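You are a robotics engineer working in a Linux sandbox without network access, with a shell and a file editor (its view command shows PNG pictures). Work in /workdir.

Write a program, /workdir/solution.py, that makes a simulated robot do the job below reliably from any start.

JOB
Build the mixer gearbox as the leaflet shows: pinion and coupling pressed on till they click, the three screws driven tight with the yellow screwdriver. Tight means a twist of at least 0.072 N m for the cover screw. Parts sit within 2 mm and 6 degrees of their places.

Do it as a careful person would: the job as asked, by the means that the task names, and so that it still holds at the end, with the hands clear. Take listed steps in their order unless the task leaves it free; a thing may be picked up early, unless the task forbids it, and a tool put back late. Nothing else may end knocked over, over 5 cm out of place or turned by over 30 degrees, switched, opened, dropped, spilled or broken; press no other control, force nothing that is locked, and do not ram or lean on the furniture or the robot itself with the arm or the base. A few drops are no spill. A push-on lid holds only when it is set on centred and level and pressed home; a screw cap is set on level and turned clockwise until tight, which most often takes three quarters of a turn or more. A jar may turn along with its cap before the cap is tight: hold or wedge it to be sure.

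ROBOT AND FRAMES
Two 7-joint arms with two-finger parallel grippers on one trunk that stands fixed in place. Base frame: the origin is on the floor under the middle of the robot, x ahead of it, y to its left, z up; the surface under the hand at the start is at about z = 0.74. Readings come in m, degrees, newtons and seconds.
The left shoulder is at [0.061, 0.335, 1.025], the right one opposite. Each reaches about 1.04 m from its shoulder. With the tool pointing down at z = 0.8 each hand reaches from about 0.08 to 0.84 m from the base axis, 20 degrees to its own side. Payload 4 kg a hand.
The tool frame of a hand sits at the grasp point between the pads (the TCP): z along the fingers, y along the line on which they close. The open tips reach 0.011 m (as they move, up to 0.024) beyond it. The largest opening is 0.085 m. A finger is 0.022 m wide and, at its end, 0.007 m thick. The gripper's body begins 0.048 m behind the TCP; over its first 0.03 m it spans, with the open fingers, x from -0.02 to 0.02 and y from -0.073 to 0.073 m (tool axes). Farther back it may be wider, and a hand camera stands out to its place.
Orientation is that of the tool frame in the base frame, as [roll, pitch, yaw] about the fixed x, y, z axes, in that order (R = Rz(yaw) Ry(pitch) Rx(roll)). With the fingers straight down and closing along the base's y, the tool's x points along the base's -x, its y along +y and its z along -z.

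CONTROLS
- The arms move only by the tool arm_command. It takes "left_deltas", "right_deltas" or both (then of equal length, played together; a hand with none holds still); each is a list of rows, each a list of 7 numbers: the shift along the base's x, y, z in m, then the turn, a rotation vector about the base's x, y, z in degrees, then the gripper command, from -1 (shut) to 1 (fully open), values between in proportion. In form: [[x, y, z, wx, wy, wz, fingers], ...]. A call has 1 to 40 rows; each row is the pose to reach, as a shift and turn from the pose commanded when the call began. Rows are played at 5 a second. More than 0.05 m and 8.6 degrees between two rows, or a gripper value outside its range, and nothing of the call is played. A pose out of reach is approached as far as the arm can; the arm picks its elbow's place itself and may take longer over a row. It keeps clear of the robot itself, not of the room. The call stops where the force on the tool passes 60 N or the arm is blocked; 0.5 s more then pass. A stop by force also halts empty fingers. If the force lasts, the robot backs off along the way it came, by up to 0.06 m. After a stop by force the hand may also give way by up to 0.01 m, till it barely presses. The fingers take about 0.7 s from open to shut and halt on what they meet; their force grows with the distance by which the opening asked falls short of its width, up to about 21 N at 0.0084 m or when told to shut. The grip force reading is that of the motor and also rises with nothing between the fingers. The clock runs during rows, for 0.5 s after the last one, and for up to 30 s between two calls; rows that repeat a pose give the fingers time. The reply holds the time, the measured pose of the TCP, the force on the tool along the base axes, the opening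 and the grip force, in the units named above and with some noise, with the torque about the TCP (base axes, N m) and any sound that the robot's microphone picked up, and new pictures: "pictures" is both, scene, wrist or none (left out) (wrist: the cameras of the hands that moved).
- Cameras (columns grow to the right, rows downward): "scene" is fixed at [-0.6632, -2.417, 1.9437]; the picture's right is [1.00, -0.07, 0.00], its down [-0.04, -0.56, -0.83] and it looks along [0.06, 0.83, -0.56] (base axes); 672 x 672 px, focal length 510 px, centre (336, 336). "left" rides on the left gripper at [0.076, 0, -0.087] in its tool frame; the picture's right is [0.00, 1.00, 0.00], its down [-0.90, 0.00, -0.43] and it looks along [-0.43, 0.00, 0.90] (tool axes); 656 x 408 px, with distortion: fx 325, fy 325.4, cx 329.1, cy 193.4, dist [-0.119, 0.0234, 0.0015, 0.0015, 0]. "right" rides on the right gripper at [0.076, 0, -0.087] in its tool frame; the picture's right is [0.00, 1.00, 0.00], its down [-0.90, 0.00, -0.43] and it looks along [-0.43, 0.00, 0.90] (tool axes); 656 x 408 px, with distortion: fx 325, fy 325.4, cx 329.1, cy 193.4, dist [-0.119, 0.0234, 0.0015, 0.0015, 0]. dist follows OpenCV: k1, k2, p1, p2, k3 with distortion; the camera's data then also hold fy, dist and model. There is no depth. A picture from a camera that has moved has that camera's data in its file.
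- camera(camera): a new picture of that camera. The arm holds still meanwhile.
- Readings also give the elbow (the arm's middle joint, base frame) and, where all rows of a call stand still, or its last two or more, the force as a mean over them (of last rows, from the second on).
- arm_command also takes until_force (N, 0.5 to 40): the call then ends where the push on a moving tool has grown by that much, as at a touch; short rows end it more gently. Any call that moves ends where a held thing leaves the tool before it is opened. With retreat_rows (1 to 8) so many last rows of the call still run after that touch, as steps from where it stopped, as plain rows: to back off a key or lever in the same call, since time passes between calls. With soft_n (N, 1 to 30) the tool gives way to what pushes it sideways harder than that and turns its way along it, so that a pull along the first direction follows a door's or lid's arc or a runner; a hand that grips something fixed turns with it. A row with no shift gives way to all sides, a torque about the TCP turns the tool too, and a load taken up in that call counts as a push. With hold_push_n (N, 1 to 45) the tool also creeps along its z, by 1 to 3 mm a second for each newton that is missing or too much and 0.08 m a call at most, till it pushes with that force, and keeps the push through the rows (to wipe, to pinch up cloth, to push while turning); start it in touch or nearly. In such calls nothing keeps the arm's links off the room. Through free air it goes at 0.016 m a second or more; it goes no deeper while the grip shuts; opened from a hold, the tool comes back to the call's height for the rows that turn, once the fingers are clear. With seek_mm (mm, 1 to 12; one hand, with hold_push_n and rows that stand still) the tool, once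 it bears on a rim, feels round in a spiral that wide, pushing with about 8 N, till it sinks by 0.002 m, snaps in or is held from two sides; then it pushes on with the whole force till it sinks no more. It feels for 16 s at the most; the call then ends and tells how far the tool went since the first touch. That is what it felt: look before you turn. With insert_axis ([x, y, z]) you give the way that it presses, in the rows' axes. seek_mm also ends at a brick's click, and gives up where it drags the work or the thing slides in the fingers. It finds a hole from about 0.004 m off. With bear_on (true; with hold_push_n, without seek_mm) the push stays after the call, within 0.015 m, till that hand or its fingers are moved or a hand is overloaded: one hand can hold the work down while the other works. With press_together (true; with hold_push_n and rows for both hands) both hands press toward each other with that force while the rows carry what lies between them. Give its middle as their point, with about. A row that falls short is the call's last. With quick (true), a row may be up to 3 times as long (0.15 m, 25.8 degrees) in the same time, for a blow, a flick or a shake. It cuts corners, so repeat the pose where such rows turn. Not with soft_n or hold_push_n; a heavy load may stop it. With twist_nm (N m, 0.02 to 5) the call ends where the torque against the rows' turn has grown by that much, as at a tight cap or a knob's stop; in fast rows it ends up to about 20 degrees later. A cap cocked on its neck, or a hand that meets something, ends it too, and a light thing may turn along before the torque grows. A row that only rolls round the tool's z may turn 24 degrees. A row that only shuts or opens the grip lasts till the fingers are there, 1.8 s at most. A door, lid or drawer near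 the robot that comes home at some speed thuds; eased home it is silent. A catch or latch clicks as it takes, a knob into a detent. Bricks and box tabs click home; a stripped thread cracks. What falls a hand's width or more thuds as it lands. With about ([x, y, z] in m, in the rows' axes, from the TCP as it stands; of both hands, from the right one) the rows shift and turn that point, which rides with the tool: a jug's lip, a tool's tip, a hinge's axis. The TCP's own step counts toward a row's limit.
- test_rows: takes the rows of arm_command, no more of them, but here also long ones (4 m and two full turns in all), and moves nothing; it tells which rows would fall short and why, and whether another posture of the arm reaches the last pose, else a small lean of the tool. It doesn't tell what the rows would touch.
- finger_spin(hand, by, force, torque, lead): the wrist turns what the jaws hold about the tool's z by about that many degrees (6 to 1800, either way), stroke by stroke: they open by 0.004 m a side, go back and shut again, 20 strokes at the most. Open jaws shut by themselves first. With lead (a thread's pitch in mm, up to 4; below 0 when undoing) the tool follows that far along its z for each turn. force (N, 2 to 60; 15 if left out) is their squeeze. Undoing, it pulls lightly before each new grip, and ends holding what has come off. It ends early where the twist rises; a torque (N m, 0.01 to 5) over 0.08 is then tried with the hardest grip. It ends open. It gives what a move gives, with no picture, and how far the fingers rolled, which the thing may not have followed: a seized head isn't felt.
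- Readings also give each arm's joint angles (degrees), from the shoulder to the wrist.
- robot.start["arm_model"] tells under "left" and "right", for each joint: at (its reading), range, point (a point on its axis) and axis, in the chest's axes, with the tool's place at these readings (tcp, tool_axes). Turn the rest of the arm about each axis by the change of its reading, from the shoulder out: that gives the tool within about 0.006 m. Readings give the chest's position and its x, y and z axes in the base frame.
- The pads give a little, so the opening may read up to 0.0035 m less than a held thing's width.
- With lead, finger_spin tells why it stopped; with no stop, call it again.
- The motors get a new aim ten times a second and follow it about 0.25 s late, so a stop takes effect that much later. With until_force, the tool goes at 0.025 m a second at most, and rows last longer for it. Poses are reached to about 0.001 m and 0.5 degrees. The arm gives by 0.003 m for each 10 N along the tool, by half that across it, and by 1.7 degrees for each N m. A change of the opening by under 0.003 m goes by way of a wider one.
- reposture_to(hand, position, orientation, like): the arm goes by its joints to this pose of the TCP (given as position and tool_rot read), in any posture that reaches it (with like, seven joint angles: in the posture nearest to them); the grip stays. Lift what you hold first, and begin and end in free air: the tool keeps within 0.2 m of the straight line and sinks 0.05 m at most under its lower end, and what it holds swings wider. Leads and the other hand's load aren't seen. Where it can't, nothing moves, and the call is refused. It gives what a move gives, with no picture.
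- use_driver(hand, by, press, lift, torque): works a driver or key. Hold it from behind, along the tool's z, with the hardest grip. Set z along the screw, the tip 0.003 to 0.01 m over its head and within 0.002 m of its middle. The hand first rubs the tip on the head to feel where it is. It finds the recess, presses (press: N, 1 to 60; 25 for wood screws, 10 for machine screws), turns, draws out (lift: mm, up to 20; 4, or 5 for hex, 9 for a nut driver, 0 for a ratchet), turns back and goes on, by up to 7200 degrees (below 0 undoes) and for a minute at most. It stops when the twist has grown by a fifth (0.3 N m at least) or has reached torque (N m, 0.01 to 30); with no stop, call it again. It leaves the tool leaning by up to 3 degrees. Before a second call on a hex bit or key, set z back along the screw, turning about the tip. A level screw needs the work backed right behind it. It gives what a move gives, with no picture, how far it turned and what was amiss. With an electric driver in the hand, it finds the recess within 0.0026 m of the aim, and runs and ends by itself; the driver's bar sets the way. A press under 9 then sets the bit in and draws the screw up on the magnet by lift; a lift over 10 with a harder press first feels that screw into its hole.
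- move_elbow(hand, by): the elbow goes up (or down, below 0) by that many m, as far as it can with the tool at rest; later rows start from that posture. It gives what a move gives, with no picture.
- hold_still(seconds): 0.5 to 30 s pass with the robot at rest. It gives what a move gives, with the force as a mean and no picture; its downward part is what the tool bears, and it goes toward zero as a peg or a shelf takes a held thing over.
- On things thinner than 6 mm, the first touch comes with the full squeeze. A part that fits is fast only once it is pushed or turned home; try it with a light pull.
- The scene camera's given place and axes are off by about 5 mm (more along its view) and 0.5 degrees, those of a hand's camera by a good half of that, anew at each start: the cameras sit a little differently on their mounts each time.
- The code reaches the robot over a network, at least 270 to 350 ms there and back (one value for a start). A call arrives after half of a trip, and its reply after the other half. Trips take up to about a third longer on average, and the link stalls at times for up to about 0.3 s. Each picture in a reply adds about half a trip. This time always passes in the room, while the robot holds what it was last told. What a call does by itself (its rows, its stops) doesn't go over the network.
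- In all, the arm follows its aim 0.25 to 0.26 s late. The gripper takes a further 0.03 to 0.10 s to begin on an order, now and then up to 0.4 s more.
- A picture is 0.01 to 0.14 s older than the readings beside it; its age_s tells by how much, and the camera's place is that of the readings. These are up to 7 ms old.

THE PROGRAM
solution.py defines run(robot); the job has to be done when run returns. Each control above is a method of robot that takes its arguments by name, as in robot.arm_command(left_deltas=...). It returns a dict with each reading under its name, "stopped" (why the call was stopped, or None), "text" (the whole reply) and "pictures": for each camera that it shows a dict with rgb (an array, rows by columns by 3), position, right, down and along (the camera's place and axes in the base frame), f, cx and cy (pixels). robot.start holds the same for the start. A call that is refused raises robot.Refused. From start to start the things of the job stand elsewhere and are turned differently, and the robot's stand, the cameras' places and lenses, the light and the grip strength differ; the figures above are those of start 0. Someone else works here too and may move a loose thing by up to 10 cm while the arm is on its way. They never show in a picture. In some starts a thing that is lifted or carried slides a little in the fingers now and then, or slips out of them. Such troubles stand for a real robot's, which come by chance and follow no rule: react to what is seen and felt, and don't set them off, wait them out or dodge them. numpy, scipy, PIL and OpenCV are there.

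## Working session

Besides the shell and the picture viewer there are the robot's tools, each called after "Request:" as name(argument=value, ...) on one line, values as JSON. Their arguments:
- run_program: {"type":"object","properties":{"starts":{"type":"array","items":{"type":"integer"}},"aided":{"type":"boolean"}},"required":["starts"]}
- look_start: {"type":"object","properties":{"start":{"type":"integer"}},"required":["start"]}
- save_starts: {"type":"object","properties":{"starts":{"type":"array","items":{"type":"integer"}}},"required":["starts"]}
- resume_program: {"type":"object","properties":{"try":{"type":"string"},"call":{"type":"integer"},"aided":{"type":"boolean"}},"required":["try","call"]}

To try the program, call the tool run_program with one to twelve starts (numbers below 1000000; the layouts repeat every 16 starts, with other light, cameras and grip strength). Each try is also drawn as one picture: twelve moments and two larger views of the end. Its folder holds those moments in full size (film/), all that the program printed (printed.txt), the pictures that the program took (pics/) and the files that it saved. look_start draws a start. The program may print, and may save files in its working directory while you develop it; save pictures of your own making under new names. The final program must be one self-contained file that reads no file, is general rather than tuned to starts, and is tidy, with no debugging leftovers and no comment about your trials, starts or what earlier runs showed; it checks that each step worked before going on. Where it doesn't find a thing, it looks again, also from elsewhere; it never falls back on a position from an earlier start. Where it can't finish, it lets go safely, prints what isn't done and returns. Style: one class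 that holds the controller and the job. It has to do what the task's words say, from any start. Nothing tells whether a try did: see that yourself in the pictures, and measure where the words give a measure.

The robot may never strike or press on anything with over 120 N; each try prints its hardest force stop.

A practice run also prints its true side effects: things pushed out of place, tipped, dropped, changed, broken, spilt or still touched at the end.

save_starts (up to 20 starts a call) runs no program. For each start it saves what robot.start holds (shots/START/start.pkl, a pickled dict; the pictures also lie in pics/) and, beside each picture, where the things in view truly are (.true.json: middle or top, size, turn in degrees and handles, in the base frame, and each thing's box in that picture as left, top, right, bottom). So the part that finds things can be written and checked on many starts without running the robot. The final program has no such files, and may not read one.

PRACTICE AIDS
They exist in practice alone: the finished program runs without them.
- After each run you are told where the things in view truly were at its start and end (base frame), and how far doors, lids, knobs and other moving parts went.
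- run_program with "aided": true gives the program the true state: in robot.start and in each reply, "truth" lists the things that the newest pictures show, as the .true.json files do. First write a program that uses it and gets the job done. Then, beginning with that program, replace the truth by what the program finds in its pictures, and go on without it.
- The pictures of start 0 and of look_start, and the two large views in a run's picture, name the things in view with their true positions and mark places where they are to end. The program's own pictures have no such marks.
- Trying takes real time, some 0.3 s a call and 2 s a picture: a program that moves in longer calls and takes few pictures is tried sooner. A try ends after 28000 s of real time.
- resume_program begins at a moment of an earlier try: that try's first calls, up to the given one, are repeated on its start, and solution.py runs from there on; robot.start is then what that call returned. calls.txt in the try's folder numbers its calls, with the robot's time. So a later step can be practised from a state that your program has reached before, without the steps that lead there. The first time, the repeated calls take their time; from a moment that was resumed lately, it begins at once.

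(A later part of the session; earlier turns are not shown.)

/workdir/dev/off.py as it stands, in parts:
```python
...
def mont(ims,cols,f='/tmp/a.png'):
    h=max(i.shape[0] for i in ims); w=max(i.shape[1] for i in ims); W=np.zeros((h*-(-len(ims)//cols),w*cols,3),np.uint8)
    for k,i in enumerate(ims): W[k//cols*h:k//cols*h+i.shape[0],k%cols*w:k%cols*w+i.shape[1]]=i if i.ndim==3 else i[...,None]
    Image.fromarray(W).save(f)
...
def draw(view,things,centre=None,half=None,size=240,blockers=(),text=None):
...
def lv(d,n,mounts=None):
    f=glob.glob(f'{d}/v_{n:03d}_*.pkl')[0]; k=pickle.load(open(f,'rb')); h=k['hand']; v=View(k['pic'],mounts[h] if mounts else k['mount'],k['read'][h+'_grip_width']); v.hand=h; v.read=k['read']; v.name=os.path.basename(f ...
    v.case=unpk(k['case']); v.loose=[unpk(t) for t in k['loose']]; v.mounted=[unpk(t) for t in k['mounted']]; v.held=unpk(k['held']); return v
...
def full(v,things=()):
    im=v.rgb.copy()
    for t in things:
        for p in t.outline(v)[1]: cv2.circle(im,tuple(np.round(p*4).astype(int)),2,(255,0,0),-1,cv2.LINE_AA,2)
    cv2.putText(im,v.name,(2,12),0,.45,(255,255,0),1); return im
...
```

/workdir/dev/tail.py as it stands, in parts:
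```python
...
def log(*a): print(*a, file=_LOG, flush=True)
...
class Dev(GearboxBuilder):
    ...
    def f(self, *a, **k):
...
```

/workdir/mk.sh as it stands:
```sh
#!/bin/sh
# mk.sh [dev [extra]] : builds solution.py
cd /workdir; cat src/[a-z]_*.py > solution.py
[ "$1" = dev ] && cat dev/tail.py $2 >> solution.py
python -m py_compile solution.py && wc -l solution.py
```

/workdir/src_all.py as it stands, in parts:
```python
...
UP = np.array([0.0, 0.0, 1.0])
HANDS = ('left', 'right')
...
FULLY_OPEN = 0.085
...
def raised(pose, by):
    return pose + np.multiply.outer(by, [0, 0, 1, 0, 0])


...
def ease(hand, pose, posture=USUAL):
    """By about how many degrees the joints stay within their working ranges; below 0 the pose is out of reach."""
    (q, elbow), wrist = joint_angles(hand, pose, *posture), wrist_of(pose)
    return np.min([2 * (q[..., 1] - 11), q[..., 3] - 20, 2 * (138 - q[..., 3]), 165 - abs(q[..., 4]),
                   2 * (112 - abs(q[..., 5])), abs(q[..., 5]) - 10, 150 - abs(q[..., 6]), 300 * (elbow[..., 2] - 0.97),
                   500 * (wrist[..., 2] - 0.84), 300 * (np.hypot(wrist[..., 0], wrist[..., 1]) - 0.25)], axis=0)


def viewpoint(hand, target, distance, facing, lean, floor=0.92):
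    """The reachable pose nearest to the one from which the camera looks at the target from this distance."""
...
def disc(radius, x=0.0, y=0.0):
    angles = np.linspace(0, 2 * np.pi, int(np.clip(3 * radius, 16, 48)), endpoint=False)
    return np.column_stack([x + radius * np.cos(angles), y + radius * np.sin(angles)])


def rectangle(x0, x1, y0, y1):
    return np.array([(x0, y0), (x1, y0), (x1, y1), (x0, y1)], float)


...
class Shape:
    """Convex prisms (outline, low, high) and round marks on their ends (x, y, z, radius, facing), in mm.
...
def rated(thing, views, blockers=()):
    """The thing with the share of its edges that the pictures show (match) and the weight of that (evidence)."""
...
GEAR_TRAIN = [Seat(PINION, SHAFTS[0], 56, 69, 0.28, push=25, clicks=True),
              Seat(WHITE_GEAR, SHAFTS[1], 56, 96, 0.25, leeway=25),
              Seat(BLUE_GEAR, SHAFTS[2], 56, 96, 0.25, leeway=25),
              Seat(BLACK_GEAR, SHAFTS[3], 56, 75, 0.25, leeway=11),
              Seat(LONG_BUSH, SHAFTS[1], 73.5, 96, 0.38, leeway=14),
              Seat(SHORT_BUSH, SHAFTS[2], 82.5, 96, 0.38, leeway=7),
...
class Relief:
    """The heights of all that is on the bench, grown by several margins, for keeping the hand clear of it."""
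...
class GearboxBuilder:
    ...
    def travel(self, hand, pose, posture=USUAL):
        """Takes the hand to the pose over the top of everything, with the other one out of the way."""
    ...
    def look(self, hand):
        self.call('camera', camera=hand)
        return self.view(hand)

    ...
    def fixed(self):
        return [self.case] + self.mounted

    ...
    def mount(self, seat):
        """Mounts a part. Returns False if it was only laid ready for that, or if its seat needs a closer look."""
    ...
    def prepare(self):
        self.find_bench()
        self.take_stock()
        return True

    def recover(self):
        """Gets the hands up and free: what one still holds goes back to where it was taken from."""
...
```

```bash
cd /workdir; cat dev/tail.py dev/x1.py dev/x2.py; cat dev/off.py; cat /tmp/L; cat /tmp/ed.py
```

```text
# ================= dev logging
import pickle, time as _time, traceback
np.set_printoptions(precision=1, suppress=True, linewidth=200)
_LOG = open('log.txt', 'w')
def log(*a): print(*a, file=_LOG, flush=True)
_TN = {'pinion':'brass pinion','bearing':'ball bearing','coupling':'drive coupling','screw':'cover screw','cover':'gearbox cover','screwdriver':'cross screwdriver','case':'gear case'}
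def _pk(t): return None if t is None else (t.shape.name, t.foot, t.axes, t.slack)
class Dev(GearboxBuilder):
    n = 0; calls = 0; t0 = _time.time(); truth = []; stack = []
    def call(self, control, **a):
        try: super().call(control, **a)
        except Trouble as e:
            log('  ?? refused', str(e)[:140], np.round(self.joints(a.get('hand', 'right'))).astype(int), np.round(a.get('like', [0])).astype(int)); raise
        self.calls += 1; r = self.reading
        if 'truth' in r and r.get('pictures'): self.truth = r['truth']
        extra = [l[:230] for l in r['text'].split('\n') if not l.startswith(('time','left_','right_','chest','left joints','right joints','hardest','stops so','stopped in','picture','pics'))and l.strip()]
        odd = r.get('stopped') or control not in ('arm_command','camera') or 'hold_push_n' in a or any(k in r['text'] for k in ('heard','out of reach'))
        if odd and control != 'camera':
            h = a.get('hand') or ('left' if 'left_deltas' in a else 'right')
            log('     #%d t%.0f %s %s'%(self.calls, r['time'], control, h[0]), {k:v for k,v in a.items() if k in('hold_push_n','seek_mm','until_force','twist_nm')}, np.array(r[h+'_position'])*1000, 'F', r[h+'_force'], 'T', r[h+'_ft_torque'], 'w%.1f'%(r[h+'_grip_width']*1000), 'q', np.round(r[h+'_joint angles']).astype(int), (r['stopped'] or '')[:100], extra)
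    def view(self, hand):
        v = super().view(hand); self.n += 1; g = self.holding[hand]
        pickle.dump({'pic': self.reading['pictures'][hand], 'hand': hand, 'mount': self.mounts[hand].copy(), 'read': {k:x for k,x in self.reading.items() if k not in('pictures','text')},
                     'case': _pk(self.case), 'loose': [_pk(t) for t in self.loose], 'mounted': [_pk(t) for t in self.mounted], 'held': _pk(g and self.in_hand(hand))},
                    open('v_%03d_%s.pkl'%(self.n, '-'.join(self.stack[-2:])), 'wb'))
        return v
    def err(self, t):
        c = [q for q in self.truth if q['name'] == _TN.get(t.shape.name, t.shape.name)]
        if not c: return '?'
        q = min(c, key=lambda q: np.linalg.norm(q['centre'] - t.middle))
        return 'err %s tilt %.0f/%s' % ((t.middle - q['centre']) * 1000, t.tilt, q['tilt'])
def _wrap(name, after=None):
    def f(self, *a, **k):
        self.stack.append(name)
        try: r = getattr(GearboxBuilder, name)(self, *a, **k)
        except Trouble as e:
            if not getattr(e, 'told', 0): log('  !! %s #%d v%d: %s' % (name, self.calls, self.n, e)); e.told = 1
            raise
        finally: self.stack.pop()
        if after: after(self, r, *a)
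        return r
    if hasattr(GearboxBuilder, name): setattr(Dev, name, f)
def _fmt(r): return '%s%d/%d%s'%(r.hand[0], r.pose[3]-bearing(r.pose[:3]-shoulder(r.hand)), r.pose[4], '' if r.posture==USUAL else r.posture)
_wrap('survey'); _wrap('recover'); _wrap('fetch'); _wrap('look_at'); _wrap('tighten')
_wrap('find_bench', lambda s, r: log('case', s.case.foot*1000, s.err(s.case), s.case.evidence))
_wrap('take_stock', lambda s, r: log('stock', ' '.join('%s(%d,%d)%s%.0f' % (t.shape.name[-5:], *((t.middle-s.case.foot)[:2]*1000), 't%.0f_'%t.tilt if t.tilt>1 else '', t.evidence) for t in s.loose)))
_wrap('relocate', lambda s, r, *a: log('   seen v%d %s m%.2f e%.1f'%(s.n, r.shape.name, r.match, r.evidence), s.err(r)))
_wrap('study', lambda s, r, t: log('   studied v%d %s at'%(s.n, t.shape.name), (t.middle-s.case.foot)[:2]*1000, 'was e%.1f t%.0f:'%(t.evidence, t.tilt), _loc[0] and 'm%.2f e%.1f '%(_loc[0].match, _loc[0].evidence) + s.err(_loc[0]), '' if r else 'REJECTED'))
_loc = [None]; _locate = Bench.locate
def _l(s, shape, *a):
    r = _locate(s, shape, *a)
    if shape is not STUD: _loc[0] = r
    return r
Bench.locate = _l
_wrap('grasp', lambda s, r, p, thing: log('   grasp', _fmt(p.take), 'w %.1f/%.1f open %.0f'%(s.reading[p.take.hand+'_grip_width']*1000, p.grip.width*1000, p.take.opening*1000), 'held', s.holding[p.take.hand].held.foot*1000, 'plan', p.grip.held.foot*1000, 'q', np.round(s.joints(p.take.hand)).astype(int)))
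_wrap('insert', lambda s, r, put, seat: log('   insert', _fmt(put), 'foot-goal', (s.in_hand(put.hand).foot-s.goal(seat).foot)*1000, 'F', s.reading[put.hand+'_force'], r))
_wrap('set_down', lambda s, r, put: log('   set down', _fmt(put), put.pose[:3]*1000))
_wrap('glimpse', lambda s, r, hand, seat: log('   glimpse v%d m%.2f'%(s.n, _last[0].match), r, s.err(s.goal(seat)), '| case', s.err(s.case)))
_fos = fit_on_seat; _seatfit = [None]
def fit_on_seat(*a):
    _seatfit[0] = _fos(*a); return _seatfit[0]
_wrap('examine', lambda s, r, seat: log('   examine v%d %s m%.2f e%.1f'%(s.n, seat.shape.name, _seatfit[0].match, _seatfit[0].evidence), bool(r), 'fit-goal', (_seatfit[0].middle - s.goal(seat).middle) * 1000, 'goal-truth', s.err(s.goal(seat))))
_wrap('press_afresh', lambda s, r, *a: log('   pressed afresh'))
_wrap('mount', lambda s, r, seat: r and log('MOUNTED', seat.shape.name, 't%.0f rt%.0f #%d'%(s.reading['time'], _time.time()-s.t0, s.calls)))
_last = [None]; _sighted = sighted
def sighted(*a):
    _last[0] = _sighted(*a); return _last[0]
_grips = Dev.grips
def _g(s, hand, grip):
    ok = _grips(s, hand, grip)
    if not ok: log('   width %.1f/%.1f' % (s.reading[hand+'_grip_width']*1000, grip.width*1000))
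    return ok
Dev.grips = _g
def run(robot):
    job = Dev(robot)
    try: job.build()
    except Exception: log(traceback.format_exc()); print('CRASHED')
    log('END t%.0f rt%.0f'%(job.reading['time'], _time.time()-job.t0))
def _screw(s, p):
    c = [q for q in s.truth if q['name'] == 'cover screw' and np.linalg.norm((q['centre'] - p)[:2]) < .008]
    return c and ('scr', (p - c[0]['centre'])[:2] * 1000, c[0]['yaw'], c[0]['foot_top_z'][1], c[0]['tilt'])
def _ns(s, r, hand, recess, heading, hold):
    h = s.holding[hand].held
    log('   S v%d'%s.n, 'over %.1f'%(r[0]*1000), 'rz %.1f'%(recess[2]*1000), 'drift', (h.foot - hold) * 1000, 'head m%.2f'%_last[0].match, (_last[0].foot - recess)[:2]*1000, 'sw %.0f'%s.swivel(hand), 'STOP' if r[1] else '', *(_screw(s, recess) or ()))
_wrap('take_aim'); _wrap('stroke', _ns); _wrap('gauge_bit', lambda s, r, hand, *a: log('   gauged', s.holding[hand].held.foot * 1000))
_wrap('drive', lambda s, r, *a: log('TIGHT t%.0f rt%.0f #%d'%(s.reading['time'], _time.time()-s.t0, s.calls)))
_wrap('make_room', lambda s, r, t: log('   made room for', t.shape.name)); _wrap('swing_high', lambda s, r, *a: log('   swung high', r))

Dev.ATTEMPTS = 6

# practice: deliberate drops and looks at empty and filled seats; no driving
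import random
Dev.ATTEMPTS = 7
_ALL = GEAR_TRAIN + SCREW_SEATS + [COUPLING_SEAT]
_DROPS = random.sample(_ALL + ['driver'], 3); _PROBED = []
def _drop(s, hand, end, name):
    f = random.uniform(0.35, 1.0); a = s.overhead(hand, s.pose(hand)); b = s.overhead(hand, end); b[3] = a[3] + wrap(b[3] - a[3]) if s.posture[hand] != USUAL else b[3]
    s.park(HANDS[hand == 'left']); s.move(hand, a, a + f * (b - a))
    log('DROP', name, 'f%.2f'%f, (s.in_hand(hand).middle - s.case.foot) * 1000)
    s.set_fingers(hand, min(s.holding[hand].width + 0.012, FULLY_OPEN)); s.set_fingers(hand, 0); s.look(hand)
    raise Trouble('dropped on purpose')
_ins = Dev.insert
def _insert(s, put, seat):
    if seat in _DROPS:
        _DROPS.remove(seat); _drop(s, put.hand, put.pose, seat.shape.name)
    return _ins(s, put, seat)
Dev.insert = _insert
def _drive(s, hand, screw, hold):
    if 'driver' in _DROPS:
        _DROPS.remove('driver'); end = s.pose(hand); end[:2] += (screw.foot - s.in_hand(hand).middle)[:2]; _drop(s, hand, end, 'driver')
Dev.drive = _drive
_mnt = Dev.mount
def _mount(s, seat):
    if seat not in _PROBED and PROBE:
        _PROBED.append(seat); log('PROBE empty'); s.examine(seat)
    r = _mnt(s, seat)
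    if r and PROBE:
        log('PROBE full'); last = s.mounted.pop(); s.examine(seat); s.mounted.append(last)
    return r
Dev.mount = _mount
PROBE = random.random() < 0.5
_ts = Dev.take_stock
def _take(s, *a, **k):
    _ts(s, *a, **k)
    T = {}
    for q in s.seen_truth.values():
        if abs(q['centre'][0] - s.case.foot[0]) < .1 and abs(q['centre'][1] - s.case.foot[1]) < .14 and q['name'] not in ('gear case', 'green work board') and not any(np.linalg.norm(m.middle - q['centre']) < .003 for m in s.mounted):
            log('   near case:', q['name'], (q['centre'] - s.case.foot) * 1000, 'tilt', q['tilt'])
Dev.take_stock = _take
Dev.seen_truth = property(lambda s: dict(enumerate(s.truth)))
import sys,glob,pickle,json,os
src=''.join(open(f).read() for f in sorted(glob.glob('/workdir/src/[a-z]_*.py')))
exec(compile(src,'/workdir/src_all.py','exec')); open('/workdir/src_all.py','w').write(src)
from PIL import Image
np.set_printoptions(precision=4,suppress=True,linewidth=170)
def loadrun(d,pat='*',mounts=None):
    mounts=mounts or {h:np.zeros(6) for h in HANDS}; out=[]
    for f in sorted(glob.glob(f'{d}/v_*_{pat}.pkl')):
        k=pickle.load(open(f,'rb')); h=k['hand']; v=View(k['pic'],mounts[h],k['read'][h+'_grip_width']); v.hand=h; v.name=os.path.basename(f)[2:-4]; v.read=k['read']; out.append(v)
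    return out,mounts
def things(d): return json.load(open(d+'/things.json'))
def mont(ims,cols,f='/tmp/a.png'):
    h=max(i.shape[0] for i in ims); w=max(i.shape[1] for i in ims); W=np.zeros((h*-(-len(ims)//cols),w*cols,3),np.uint8)
    for k,i in enumerate(ims): W[k//cols*h:k//cols*h+i.shape[0],k%cols*w:k%cols*w+i.shape[1]]=i if i.ndim==3 else i[...,None]
    Image.fromarray(W).save(f)
CASES=[(.64,0),(.59,.05),(.69,-.05),(.64,-.1),(.59,0),(.59,0),(.69,-.1),(.59,.1),(.49,-.05),(.54,0),(.49,.05),(.64,-.05),(.64,-.05),(.59,-.1),(.69,0),(.69,-.1)]
SH={'brass pinion':PINION,'white gear':WHITE_GEAR,'blue gear':BLUE_GEAR,'black gear':BLACK_GEAR,'long bush':LONG_BUSH,'short bush':SHORT_BUSH,'ball bearing':BEARING,'drive coupling':COUPLING,'cover screw':SCREW,'gearbox cover':COVER}
def draw(view,things,centre=None,half=None,size=240,blockers=(),text=None):
    if not isinstance(things,(list,tuple)): things=[things]
    t=things[0]; centre=t.middle if centre is None else centre; half=half or max(t.shape.radius,t.shape.height/2)*1.5+.004
    c=view.project(centre); h=half*view.scale(centre); k=size/2/h
    im=cv2.warpAffine(view.rgb,np.array([[k,0,size/2-k*c[0]],[0,k,size/2-k*c[1]]]),(size,size),flags=cv2.INTER_CUBIC)
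    for t in things:
        for p in (t.outline(view,blockers)[1]-c)*k+size/2: cv2.circle(im,tuple(np.round(p*4).astype(int)),3,(255,0,0),-1,cv2.LINE_AA,2)
    if text: cv2.putText(im,text,(2,12),0,.42,(255,255,0),1)
    return im
def loadcal(s,run='020'):
    d=f'/workdir/runs/{run}_start{s}'; x,m=pickle.load(open(d+'/cal.pkl','rb')); return d,x,m,loadrun(d,'*',m)[0]
NAME={s.name:s for k in KINDS for s in k}; NAME['case']=CASE
def unpk(t): return None if t is None else Thing(NAME[t[0]],t[1],t[2],t[3])
def lv(d,n,mounts=None):
    f=glob.glob(f'{d}/v_{n:03d}_*.pkl')[0]; k=pickle.load(open(f,'rb')); h=k['hand']; v=View(k['pic'],mounts[h] if mounts else k['mount'],k['read'][h+'_grip_width']); v.hand=h; v.read=k['read']; v.name=os.path.basename(f)[2:-4]
    v.case=unpk(k['case']); v.loose=[unpk(t) for t in k['loose']]; v.mounted=[unpk(t) for t in k['mounted']]; v.held=unpk(k['held']); return v
def lastmounts(d):
    if glob.glob(f"{d}/v_017_*.pkl"):
        m={}
        for f in sorted(glob.glob(f"{d}/v_*.pkl"))[16:]:
            k=pickle.load(open(f,"rb")); m.setdefault(k["hand"],k["mount"])
            if len(m)==2: return m
    m={}
    for f in sorted(glob.glob(f'{d}/v_*.pkl'))[::-1]:
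        k=pickle.load(open(f,'rb')); m.setdefault(k['hand'],k['mount'])
        if len(m)==2: return m
def full(v,things=()):
    im=v.rgb.copy()
    for t in things:
        for p in t.outline(v)[1]: cv2.circle(im,tuple(np.round(p*4).astype(int)),2,(255,0,0),-1,cv2.LINE_AA,2)
    cv2.putText(im,v.name,(2,12),0,.45,(255,255,0),1); return im
def benchof(d):
    m=lastmounts(d); sv=[lv(d,i,m) for i in range(3,11)]; case=lv(d,17).case
    return sv,case,Bench(refine(Thing(BOARD,case.foot-[.0256,0,.014],np.eye(3)),sv,[case],4*MM),sv)
#!/bin/sh
# L run start [from-pattern]
grep -v -E "hold_push_n': 6, 'twist|move_elbow" /workdir/runs/$1_start$2/log.txt | sed -E 's/; the commanded.*\[/ [/; s/stopped in row ([0-9]+) \((left|right) hand\):/row\1/; s/the (left|right) tool went since the first touch/went/; s/ T \[[^]]*\]//; s/it sank and bears again, or is held from two sides/sank/; s/arm_command//; s/hold_push_n/push/; s/ +/ /g' | cut -c1-${W:-210}
def sub(f,a,b):
    f='/workdir/src/'+[x for x in __import__('os').listdir('/workdir/src') if x.startswith(f+'_') and x.endswith('.py')][0] if len(f)==1 else f
    s=open(f).read(); assert s.count(a)==1,(f,a[:80],s.count(a)); open(f,'w').write(s.replace(a,b))
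def between(f,a,b,new):
    f='/workdir/src/'+[x for x in __import__('os').listdir('/workdir/src') if x.startswith(f+'_') and x.endswith('.py')][0] if len(f)==1 else f
    s=open(f).read(); assert s.count(a)==1,(a,s.count(a)); i=s.index(a); j=s.index(b,i+1) if b else len(s); open(f,'w').write(s[:i]+new+s[j:])
```

```bash
cd /workdir; W=260 /tmp/L 026 39 | head -60; ls runs/026_start39 | head -30; cat runs/026_start39/printed.txt | tail -30
```

```text
case [589.8 99.9 754. ] err [-0.2 -0.1 0. ] tilt 0/0 25
stock cover(35,-230)33 river(-130,-267)t86_14 gear(-207,161)t12_14 gear(-126,21)17 gear(113,171)18 aring(-181,-103)20 inion(-83,113)9 bush(101,-177)11 bush(-14,199)10 pling(108,-128)14 screw(-92,-259)6 screw(-49,-113)6 screw(-213,-65)6 screw(-1,-317)t86_4 scre
 near case: brass pinion [-83.8 113.1 9. ] tilt 0
 near case: cover screw [ -49.8 -112.9 9. ] tilt 0
 seen v17 pinion m0.51 e6.6 err [-0.2 -0.5 -0. ] tilt 0/0
 width 0.0/11.9
 !! grasp #35 v17: the fingers did not close on the pinion
stock cover(35,-230)33 river(-130,-267)t86_14 gear(-207,161)t12_14 gear(-126,21)17 gear(113,171)18 aring(-181,-103)20 bush(101,-177)11 bush(-14,199)10 pling(108,-128)14 screw(-92,-259)6 screw(-49,-113)6 screw(-213,-65)6
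 near case: cover screw [ -49.8 -112.9 9. ] tilt 0
stock cover(35,-230)32 river(-130,-265)t86_11 gear(-207,161)t12_15 gear(-126,22)15 gear(113,171)15 aring(-181,-103)21 bush(101,-177)8 bush(-14,199)11 pling(108,-128)10 screw(-91,-260)6 screw(-49,-113)5 screw(-213,-65)5
 near case: cover screw [ -49.8 -112.9 9. ] tilt 0
stock cover(35,-230)33 river(-130,-266)t86_16 gear(-207,160)t13_8 gear(-126,21)16 gear(113,171)19 aring(-181,-104)16 bush(101,-177)9 bush(-14,199)11 pling(107,-128)14 screw(-91,-260)6 screw(-49,-113)6 screw(-213,-65)4 screw(-183,-87)t86_3
 near case: cover screw [ -49.8 -112.9 9. ] tilt 0
stock cover(34,-230)32 river(-130,-268)t86_11 gear(-207,160)t12_16 gear(-126,21)16 gear(113,171)15 aring(-181,-104)17 bush(101,-176)10 bush(-14,198)10 pling(108,-128)10 screw(-49,-113)6 screw(-91,-260)5 screw(-213,-65)5
 near case: cover screw [ -49.8 -112.9 9. ] tilt 0
stock cover(34,-230)32 river(-130,-266)t86_14 gear(-207,161)t12_14 gear(-126,22)13 gear(113,170)14 aring(-181,-104)19 bush(101,-177)8 bush(-15,199)11 pling(108,-128)7 screw(-92,-260)6 screw(-49,-113)5 screw(-213,-66)3
 near case: cover screw [ -49.8 -112.9 9. ] tilt 0
 !! mount #57 v57: the pinion was not found
END t321 rt1181
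calls.txt
film
film.png
log.txt
pics
printed.txt
solution.py
v_001_find_bench.pkl
v_002_find_bench.pkl
v_003_find_bench-survey.pkl
v_004_find_bench-survey.pkl
v_005_find_bench-survey.pkl
v_006_find_bench-survey.pkl
v_007_find_bench-survey.pkl
v_008_find_bench-survey.pkl
v_009_find_bench-survey.pkl
v_010_find_bench-survey.pkl
v_011_find_bench-look_at.pkl
v_012_find_bench-look_at.pkl
v_013_find_bench-look_at.pkl
v_014_find_bench-look_at.pkl
v_015_find_bench-look_at.pkl
v_016_find_bench-look_at.pkl
v_017_fetch-relocate.pkl
v_018_mount-survey.pkl
v_019_mount-survey.pkl
v_020_mount-survey.pkl
v_021_mount-survey.pkl
v_022_mount-survey.pkl
v_023_mount-survey.pkl
Trouble: the fingers did not close on the pinion.
Trouble: the pinion was not found.
Not done: mounting the pinion, mounting the white gear, mounting the blue gear, mounting the black gear, mounting the long bush, mounting the short bush, mounting the bearing, mounting the cover, mounting the screw, mounting the screw, mounting the screw, driving the screws tight, mounting the coupling, laying the screwdriver back.
```

View /workdir/runs/026_start39/film.png

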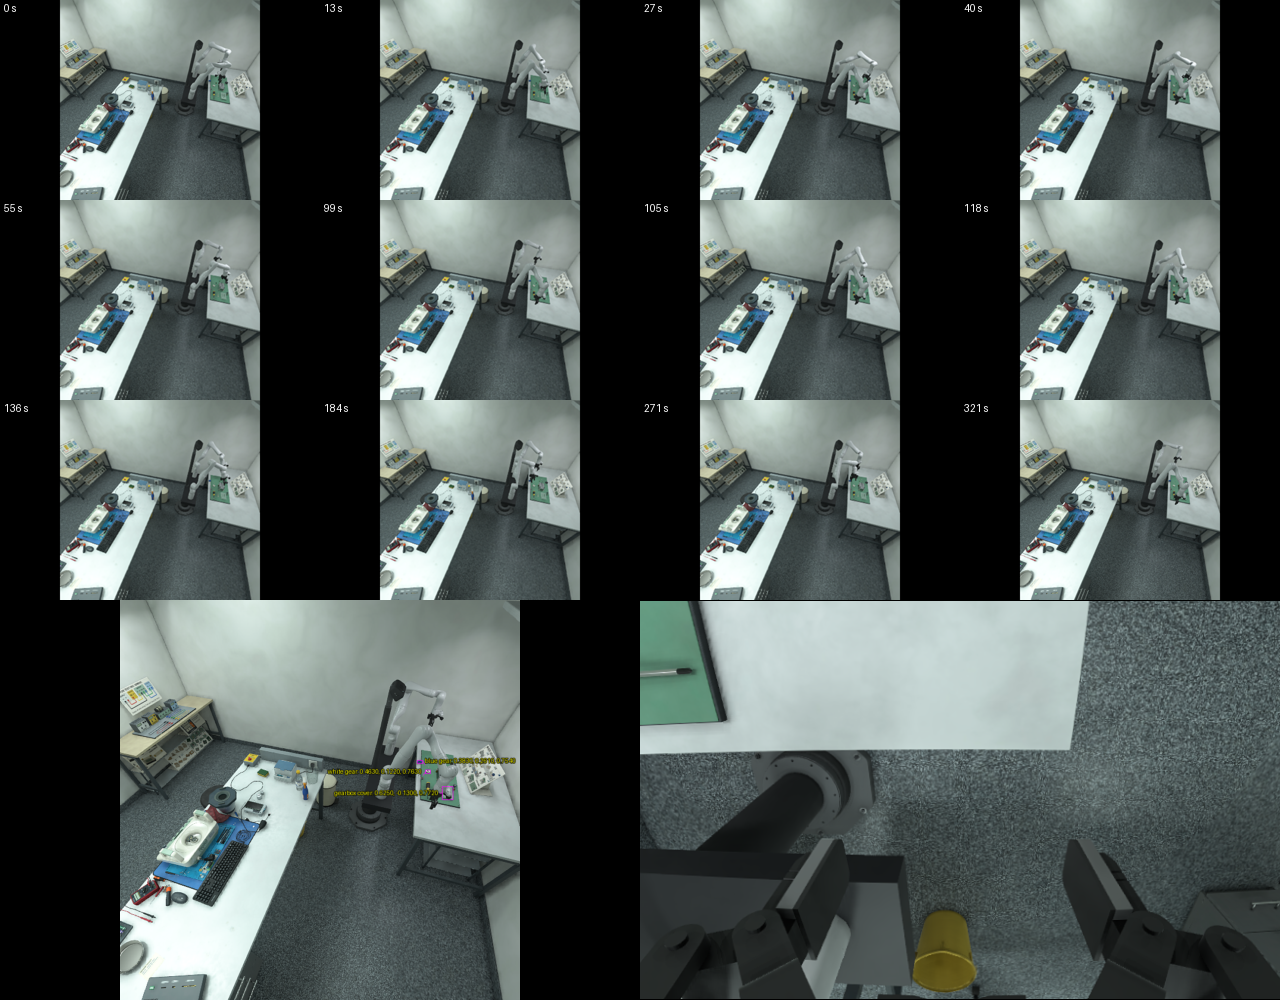

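```bash
cd /workdir; cat > /tmp/w1.py <<'E'
exec(open('/workdir/dev/off.py').read())
d='runs/026_start39'
vs=[lv(d,n) for n in (17,18,20,22,24,21)]
mont([full(v) for v in vs],2)
for n in (17,18,20,22,24):
    v=lv(d,n); print(n,[ (q['name'],np.round(q['centre'],3).tolist()) for q in v.read.get('truth',[]) if 'pinion' in q['name']])
E
python /tmp/w1.py; sed -n 28,42p runs/026_start39/calls.txt | cut -c1-250; cat runs/026_start39/things.json 2>/dev/null | head -c 600; ls runs/026_start39 | grep -v '^v_'
```

```text
17 [('brass pinion', [0.506, 0.213, 0.763])]
18 [('brass pinion', [0.546, 0.14, 0.763])]
20 [('brass pinion', [0.546, 0.14, 0.763])]
22 []
24 []
28 104.8 s camera
29 108.5 s arm_command
30 110.3 s arm_command
31 112.0 s arm_command
32 113.8 s arm_command
33 115.5 s arm_command
34 117.4 s arm_command
35 119.2 s arm_command
36 120.6 s arm_command
37 122.0 s arm_command
38 126.8 s arm_command
39 129.8 s arm_command
40 132.5 s arm_command
41 135.5 s arm_command
42 141.4 s arm_command
calls.txt
film
film.png
log.txt
pics
printed.txt
solution.py
```

View /tmp/a.png

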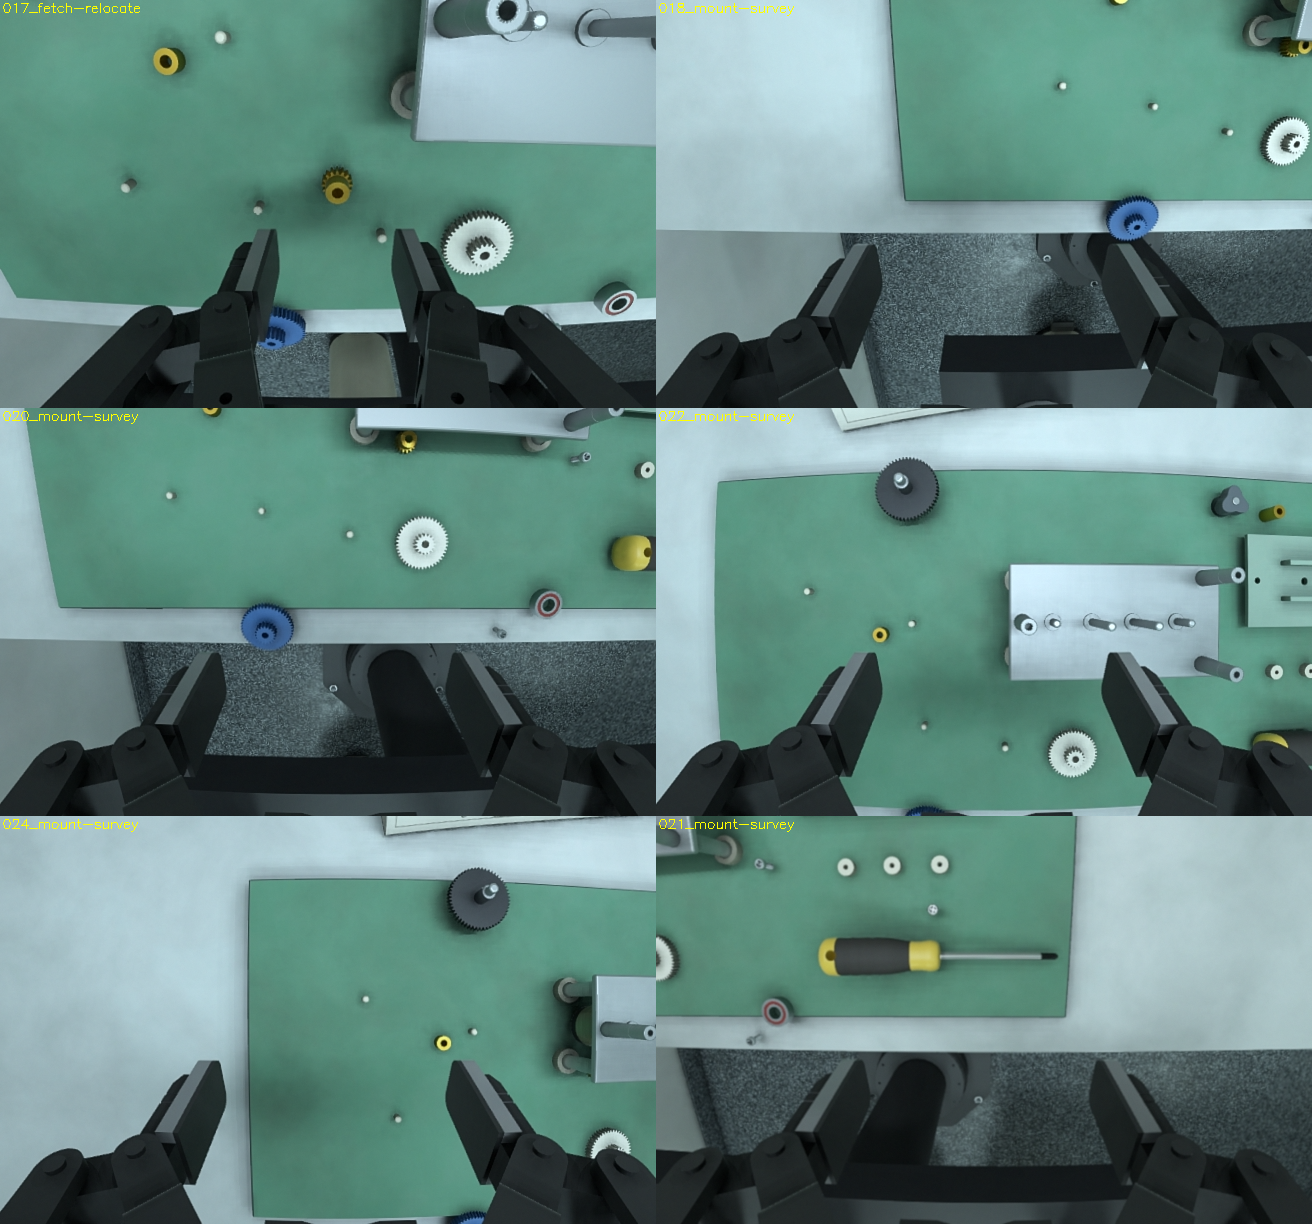

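```bash
cd /workdir; cp -r src /tmp/src_026; cat > dev/x3.py <<'E'

def _build(s):
    s.prepare()
    try: s.mount(GEAR_TRAIN[0])
    except Trouble: s.recover()
    relief, lifts = Relief(s.bench, s.fixed() + s.loose, s.clutter), np.arange(0, 0.25, 0.01)
    target = s.case.foot + 0.02 * UP
    for hand in HANDS:
        s.opening[hand] = FULLY_OPEN
        for facing, lean, dist in ((40, -30, .2), (40, -45, .2), (80, -30, .22), (120, -30, .22), (180, -30, .2), (180, 60, .25), (240, -30, .22), (280, -30, .22), (320, -30, .2), (320, -45, .2)):
            try:
                pose = viewpoint(hand, target, dist, facing, lean, floor=0)
                room = relief.room(raised(pose, lifts - 0.01)[:, :3], pose[3] + 0 * lifts, pose[4], FULLY_OPEN)
                log(hand, facing, lean, pose * [1000, 1000, 1000, 1, 1], 'lift', lifts[room.argmax()] * 1000, 'ease', ease(hand, pose), 'v', s.n + 1)
                if ease(hand, pose) < 2: continue
                s.travel(hand, raised(pose, lifts[room.argmax()])); s.look(hand)
            except Trouble as e: log(e); s.recover()
    s.recover()
Dev.build = _build
E
./mk.sh dev dev/x3.py
```

```text
1980 solution.py
```

Request:
run_program(starts=[39], aided=true)

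```text
start 39: the program ran to its end; ended at 245 s after 103 calls; force stops 0; side effects: none; picture: runs/027_start39/film.png
truly, at the start (base frame, m): white gear middle [0.463, 0.122, 0.763], turned -162.0 degrees; blue gear middle [0.383, 0.261, 0.754], turned 110.0 degrees; black gear middle [0.703, 0.271, 0.78], turned 65.0 degrees; long bush middle [0.691, -0.077, 0.763], turned 162.0 degrees; short bush middle [0.575, 0.299, 0.759], turned 154.0 degrees; ball bearing middle [0.408, -0.004, 0.759], turned -112.0 degrees; gearbox cover middle [0.625, -0.13, 0.772], turned -90.0 degrees; brass pinion middle [0.506, 0.213, 0.763], turned 38.0 degrees; cover screw middle [0.54, -0.013, 0.763], turned -168.0 degrees; cover screw middle [0.376, 0.034, 0.749], turned 110.0 degrees; cover screw middle [0.498, -0.16, 0.763], turned -105.0 degrees; drive coupling middle [0.7, -0.028, 0.764], turned 0.0 degrees; cross screwdriver middle [0.46, -0.165, 0.769], turned -90.0 degrees; gear case middle [0.59, 0.1, 0.802], turned -90.0 degrees; green work board middle [0.565, 0.1, 0.752], turned -90.0 degrees
truly, at the end (base frame, m): white gear middle [0.463, 0.122, 0.763], turned -162.0 degrees; blue gear middle [0.383, 0.261, 0.754], turned 111.0 degrees; black gear middle [0.703, 0.271, 0.78], turned 65.0 degrees; long bush middle [0.691, -0.077, 0.763], turned 162.0 degrees; short bush middle [0.575, 0.299, 0.759], turned 154.0 degrees; ball bearing middle [0.408, -0.004, 0.759], turned -112.0 degrees; gearbox cover middle [0.625, -0.13, 0.772], turned -90.0 degrees; brass pinion middle [0.59, 0.152, 0.819], turned 98.0 degrees; cover screw middle [0.54, -0.013, 0.763], turned -168.0 degrees; cover screw middle [0.376, 0.034, 0.749], turned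 110.0 degrees; cover screw middle [0.498, -0.16, 0.763], turned -105.0 degrees; drive coupling middle [0.7, -0.028, 0.764], turned 0.0 degrees; gear case middle [0.59, 0.1, 0.802], turned -90.0 degrees; green work board middle [0.565, 0.1, 0.752], turned -90.0 degrees; cross screwdriver middle [0.46, -0.165, 0.769], turned -90.0 degrees; leaflet middle [0.902, 0.153, 0.873], turned -82.0 degrees
```

```bash
cd /workdir; W=200 /tmp/L 027 39 | tail -25; cat > /tmp/w1.py <<'E'
exec(open('/workdir/dev/off.py').read())
d='runs/027_start39'
ns=sorted(int(f.split('v_')[1][:3]) for f in glob.glob(d+'/v_*'))[17:]
print(ns)
mont([full(lv(d,n)) for n in ns[:8]],2)
mont([full(lv(d,n)) for n in ns[8:16]],2,'/tmp/b.png')
E
python /tmp/w1.py
```

```text
 grasp l195/0 w 12.8/11.9 open 26 held [-0.4 -0. 33.9] plan [ 0. -0. 34.3] q [-13 35 -44 94 27 62 -38]
 #37 t125 l {'push': 25, 'seek_mm': 3} [590.2 152. 843.1] F [-0.5, 0.0, -0.8] w12.8 q [ 6 47 -24 78 21 59 -94] row5 sank [-0.0001, 0.0, -0.0017]', 'heard: snap']
 insert l259/0 foot-goal [ 0.3 -0.1 -0.8] F [-0.5, 0.0, -0.8] True
MOUNTED pinion t130 rt163 #40
left 40 -30 [536.4 84.6 850.1 16.1 -30. ] lift 30.0 ease 22.173025824372182 v 18
left 40 -45 [519.3 79.7 833.1 16.1 -45. ] lift 30.0 ease 17.875054183069178 v 19
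left 80 -30 [549.5 40.3 861.4 56.1 -30. ] lift 0.0 ease 53.160431070523046 v 20
left 120 -30 [588.2 32.5 861.4 96.1 -30. ] lift 20.0 ease 4.935334822993337 v 21
left 180 -30 [609.3 91.3 858.5 156.1 -20. ] lift 0.0 ease 5.312109759506772 v 22
left 180 60 [560.3 113. 909.9 156.1 30. ] lift 0.0 ease 3.2943669547442997 v 23
left 240 -30 [638.7 146.4 861.4 216.1 -30. ] lift 10.0 ease 4.935334822993337 v 24
left 280 -30 [607. 169.8 861.4 256.1 -30. ] lift 0.0 ease 53.160431070522975 v 25
left 320 -30 [565.3 149.8 850.1 296.1 -30. ] lift 30.0 ease 22.173025824372182 v 26
left 320 -45 [557.5 165.8 833.1 296.1 -45. ] lift 50.0 ease 30.97197930505363 v 27
right 40 -30 [579.5 45.4 850.1 79.4 -30. ] lift 30.0 ease 28.873178620593755 v 28
right 40 -45 [576.2 27.9 833.1 79.4 -45. ] lift 50.0 ease 29.993342304188587 v 29
right 80 -30 [625. 37.3 861.4 119.4 -30. ] lift 0.0 ease 20.134891901372427 v 30
right 120 -30 [580. 29.6 872.6 159.4 -20. ] lift 0.0 ease 7.950193689111039 v 31
right 180 -30 [521.2 43.7 858.5 219.4 -20. ] lift 0.0 ease 8.104165952337798 v 32
right 180 60 [557.2 73.2 909.9 219.4 30. ] lift 0.0 ease 12.2106721180694 v 33
right 240 -30 [518.8 104.1 872.6 279.4 -20. ] lift 0.0 ease 7.950193689111245 v 34
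right 280 -30 [535.1 146.8 861.4 319.4 -30. ] lift 10.0 ease 20.134891901372562 v 35
right 320 -30 [534.2 100.5 850.1 359.4 -30. ] lift 0.0 ease 28.87317862059374 v 36
right 320 -45 [516.4 100.7 833.1 359.4 -45. ] lift 0.0 ease 19.480310116743286 v 37
END t245 rt253
[18, 19, 20, 21, 22, 23, 24, 25, 26, 27, 28, 29, 30, 31, 32, 33, 34, 35, 36, 37]
```

View /tmp/a.png

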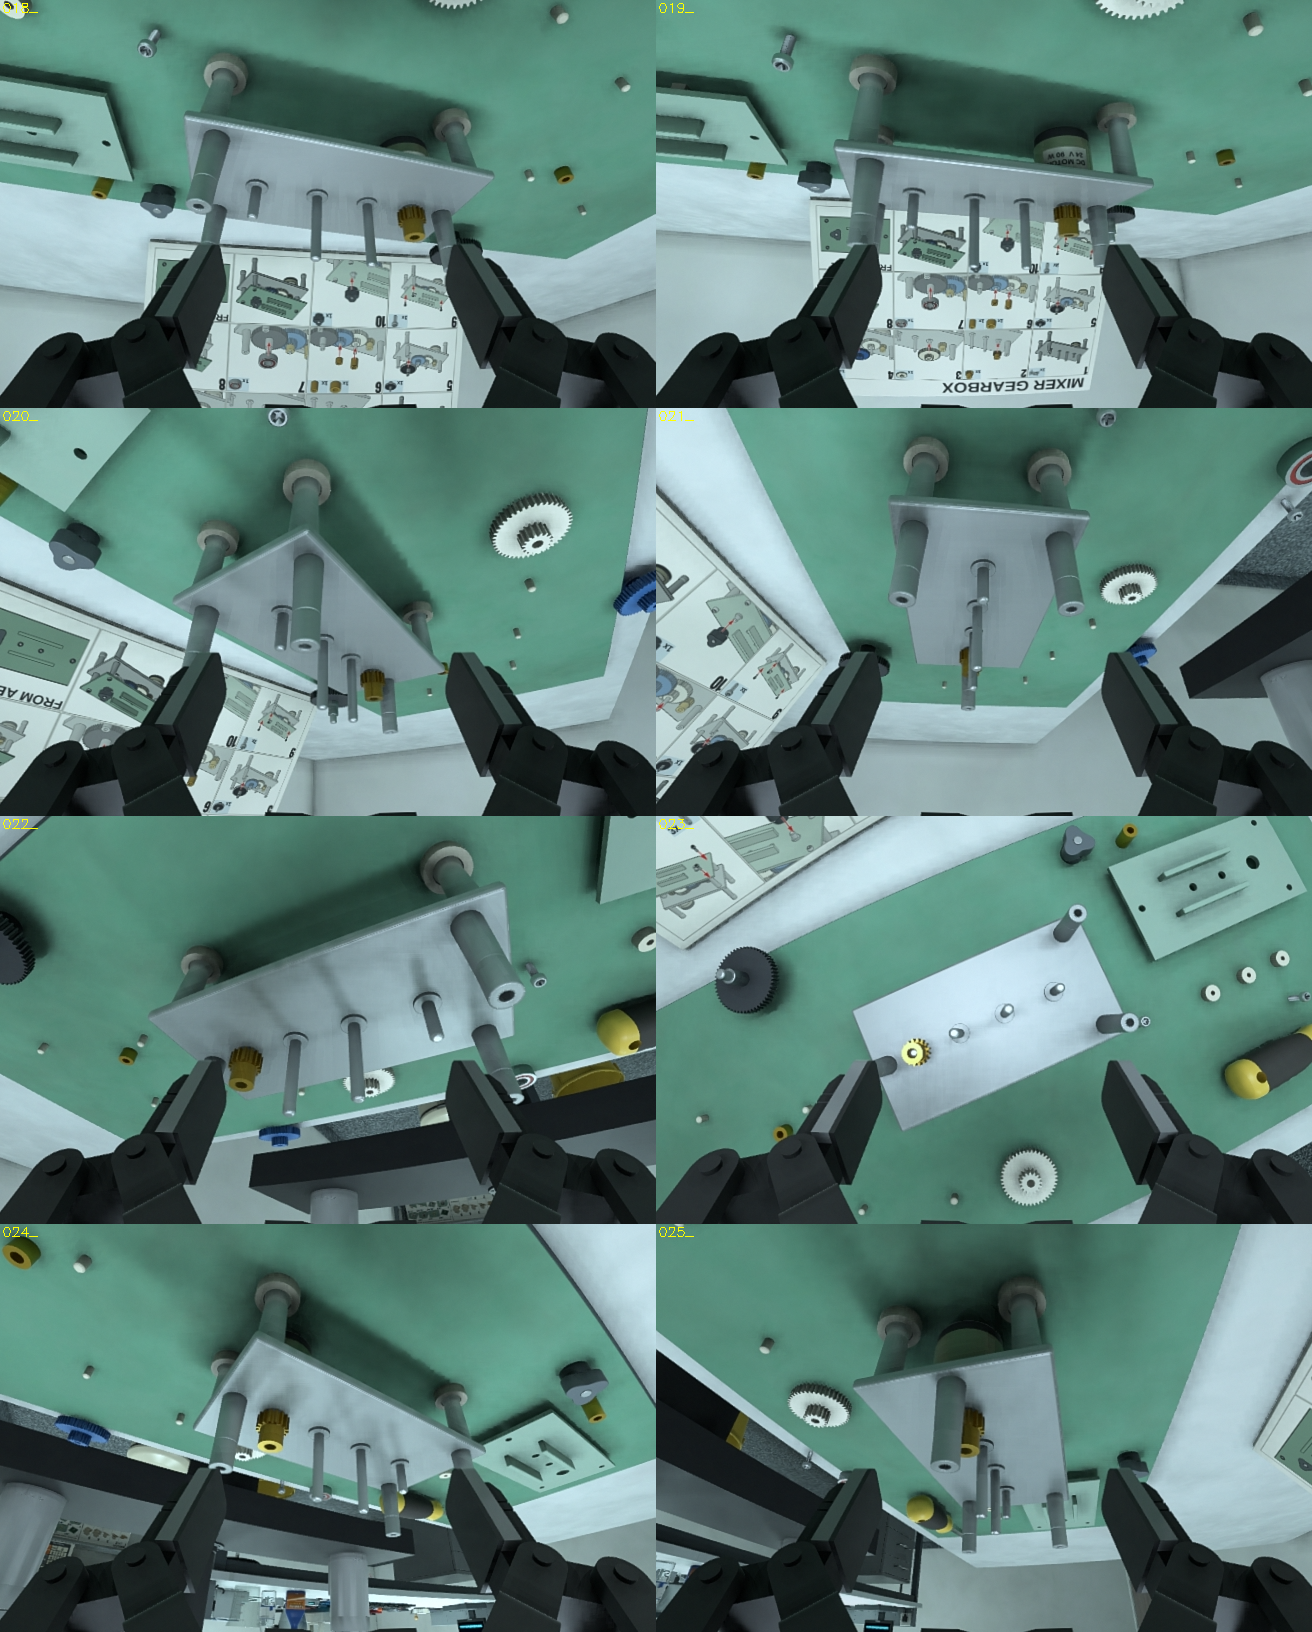

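```bash
cd /workdir; cat > /tmp/w2.py <<'E'
exec(open('/workdir/dev/off.py').read())
d='runs/027_start39'
vs=[lv(d,n) for n in (18,19,20,21,22,24,25,26,27,28,29,30,35,36,37)]; case=vs[0].case
P=dict(hx=85,hy=45,low=49,lx=76,ly=36,lr=6,sr=10.5,sh=7,mr=17,mz=12)
def mk(P):
    return Shape('case','steel',[(rectangle(-P['hx'],P['hx'],-P['hy'],P['hy']),P['low'],54),(disc(P['mr'],-52,0),P['mz'],P['low'])]
      +[(disc(r,x*P['lx'],y*P['ly']),lo,hi) for x in(-1,1) for y in(-1,1) for r,lo,hi in((P['sr'],0,P['sh']),(P['lr'],P['sh'],P['low']))],spacing=3)
def score(P): return rated(replace(case,shape=mk(P)),vs).evidence
best=score(P); print(best)
for step in (2,1,.5):
  for rep in range(2):
    for k in P:
        for m in (-2,-1,1,2):
            Q=dict(P); Q[k]+=m*step; s=score(Q)
            if s>best: best,P=s,Q
  print(best,P)
t=replace(case,shape=mk(P))
mont([draw(vs[i],t,half=.1,size=650) for i in (1,2,6,8)],2)
E
time python /tmp/w2.py
```

```text
39.93711316697938
44.29519463359596 {'hx': 85, 'hy': 45, 'low': 49, 'lx': 74, 'ly': 36, 'lr': 6, 'sr': 10.5, 'sh': 9, 'mr': 13, 'mz': 18}
44.30485761737579 {'hx': 85, 'hy': 45, 'low': 49, 'lx': 73, 'ly': 36, 'lr': 7, 'sr': 10.5, 'sh': 9, 'mr': 13, 'mz': 18}
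48.68713530336993 {'hx': 84.5, 'hy': 44.5, 'low': 48.5, 'lx': 73, 'ly': 35.5, 'lr': 6.5, 'sr': 11.0, 'sh': 8.5, 'mr': 13, 'mz': 18}
real	0m49.037s
user	1m32.046s
sys	0m0.292s
```

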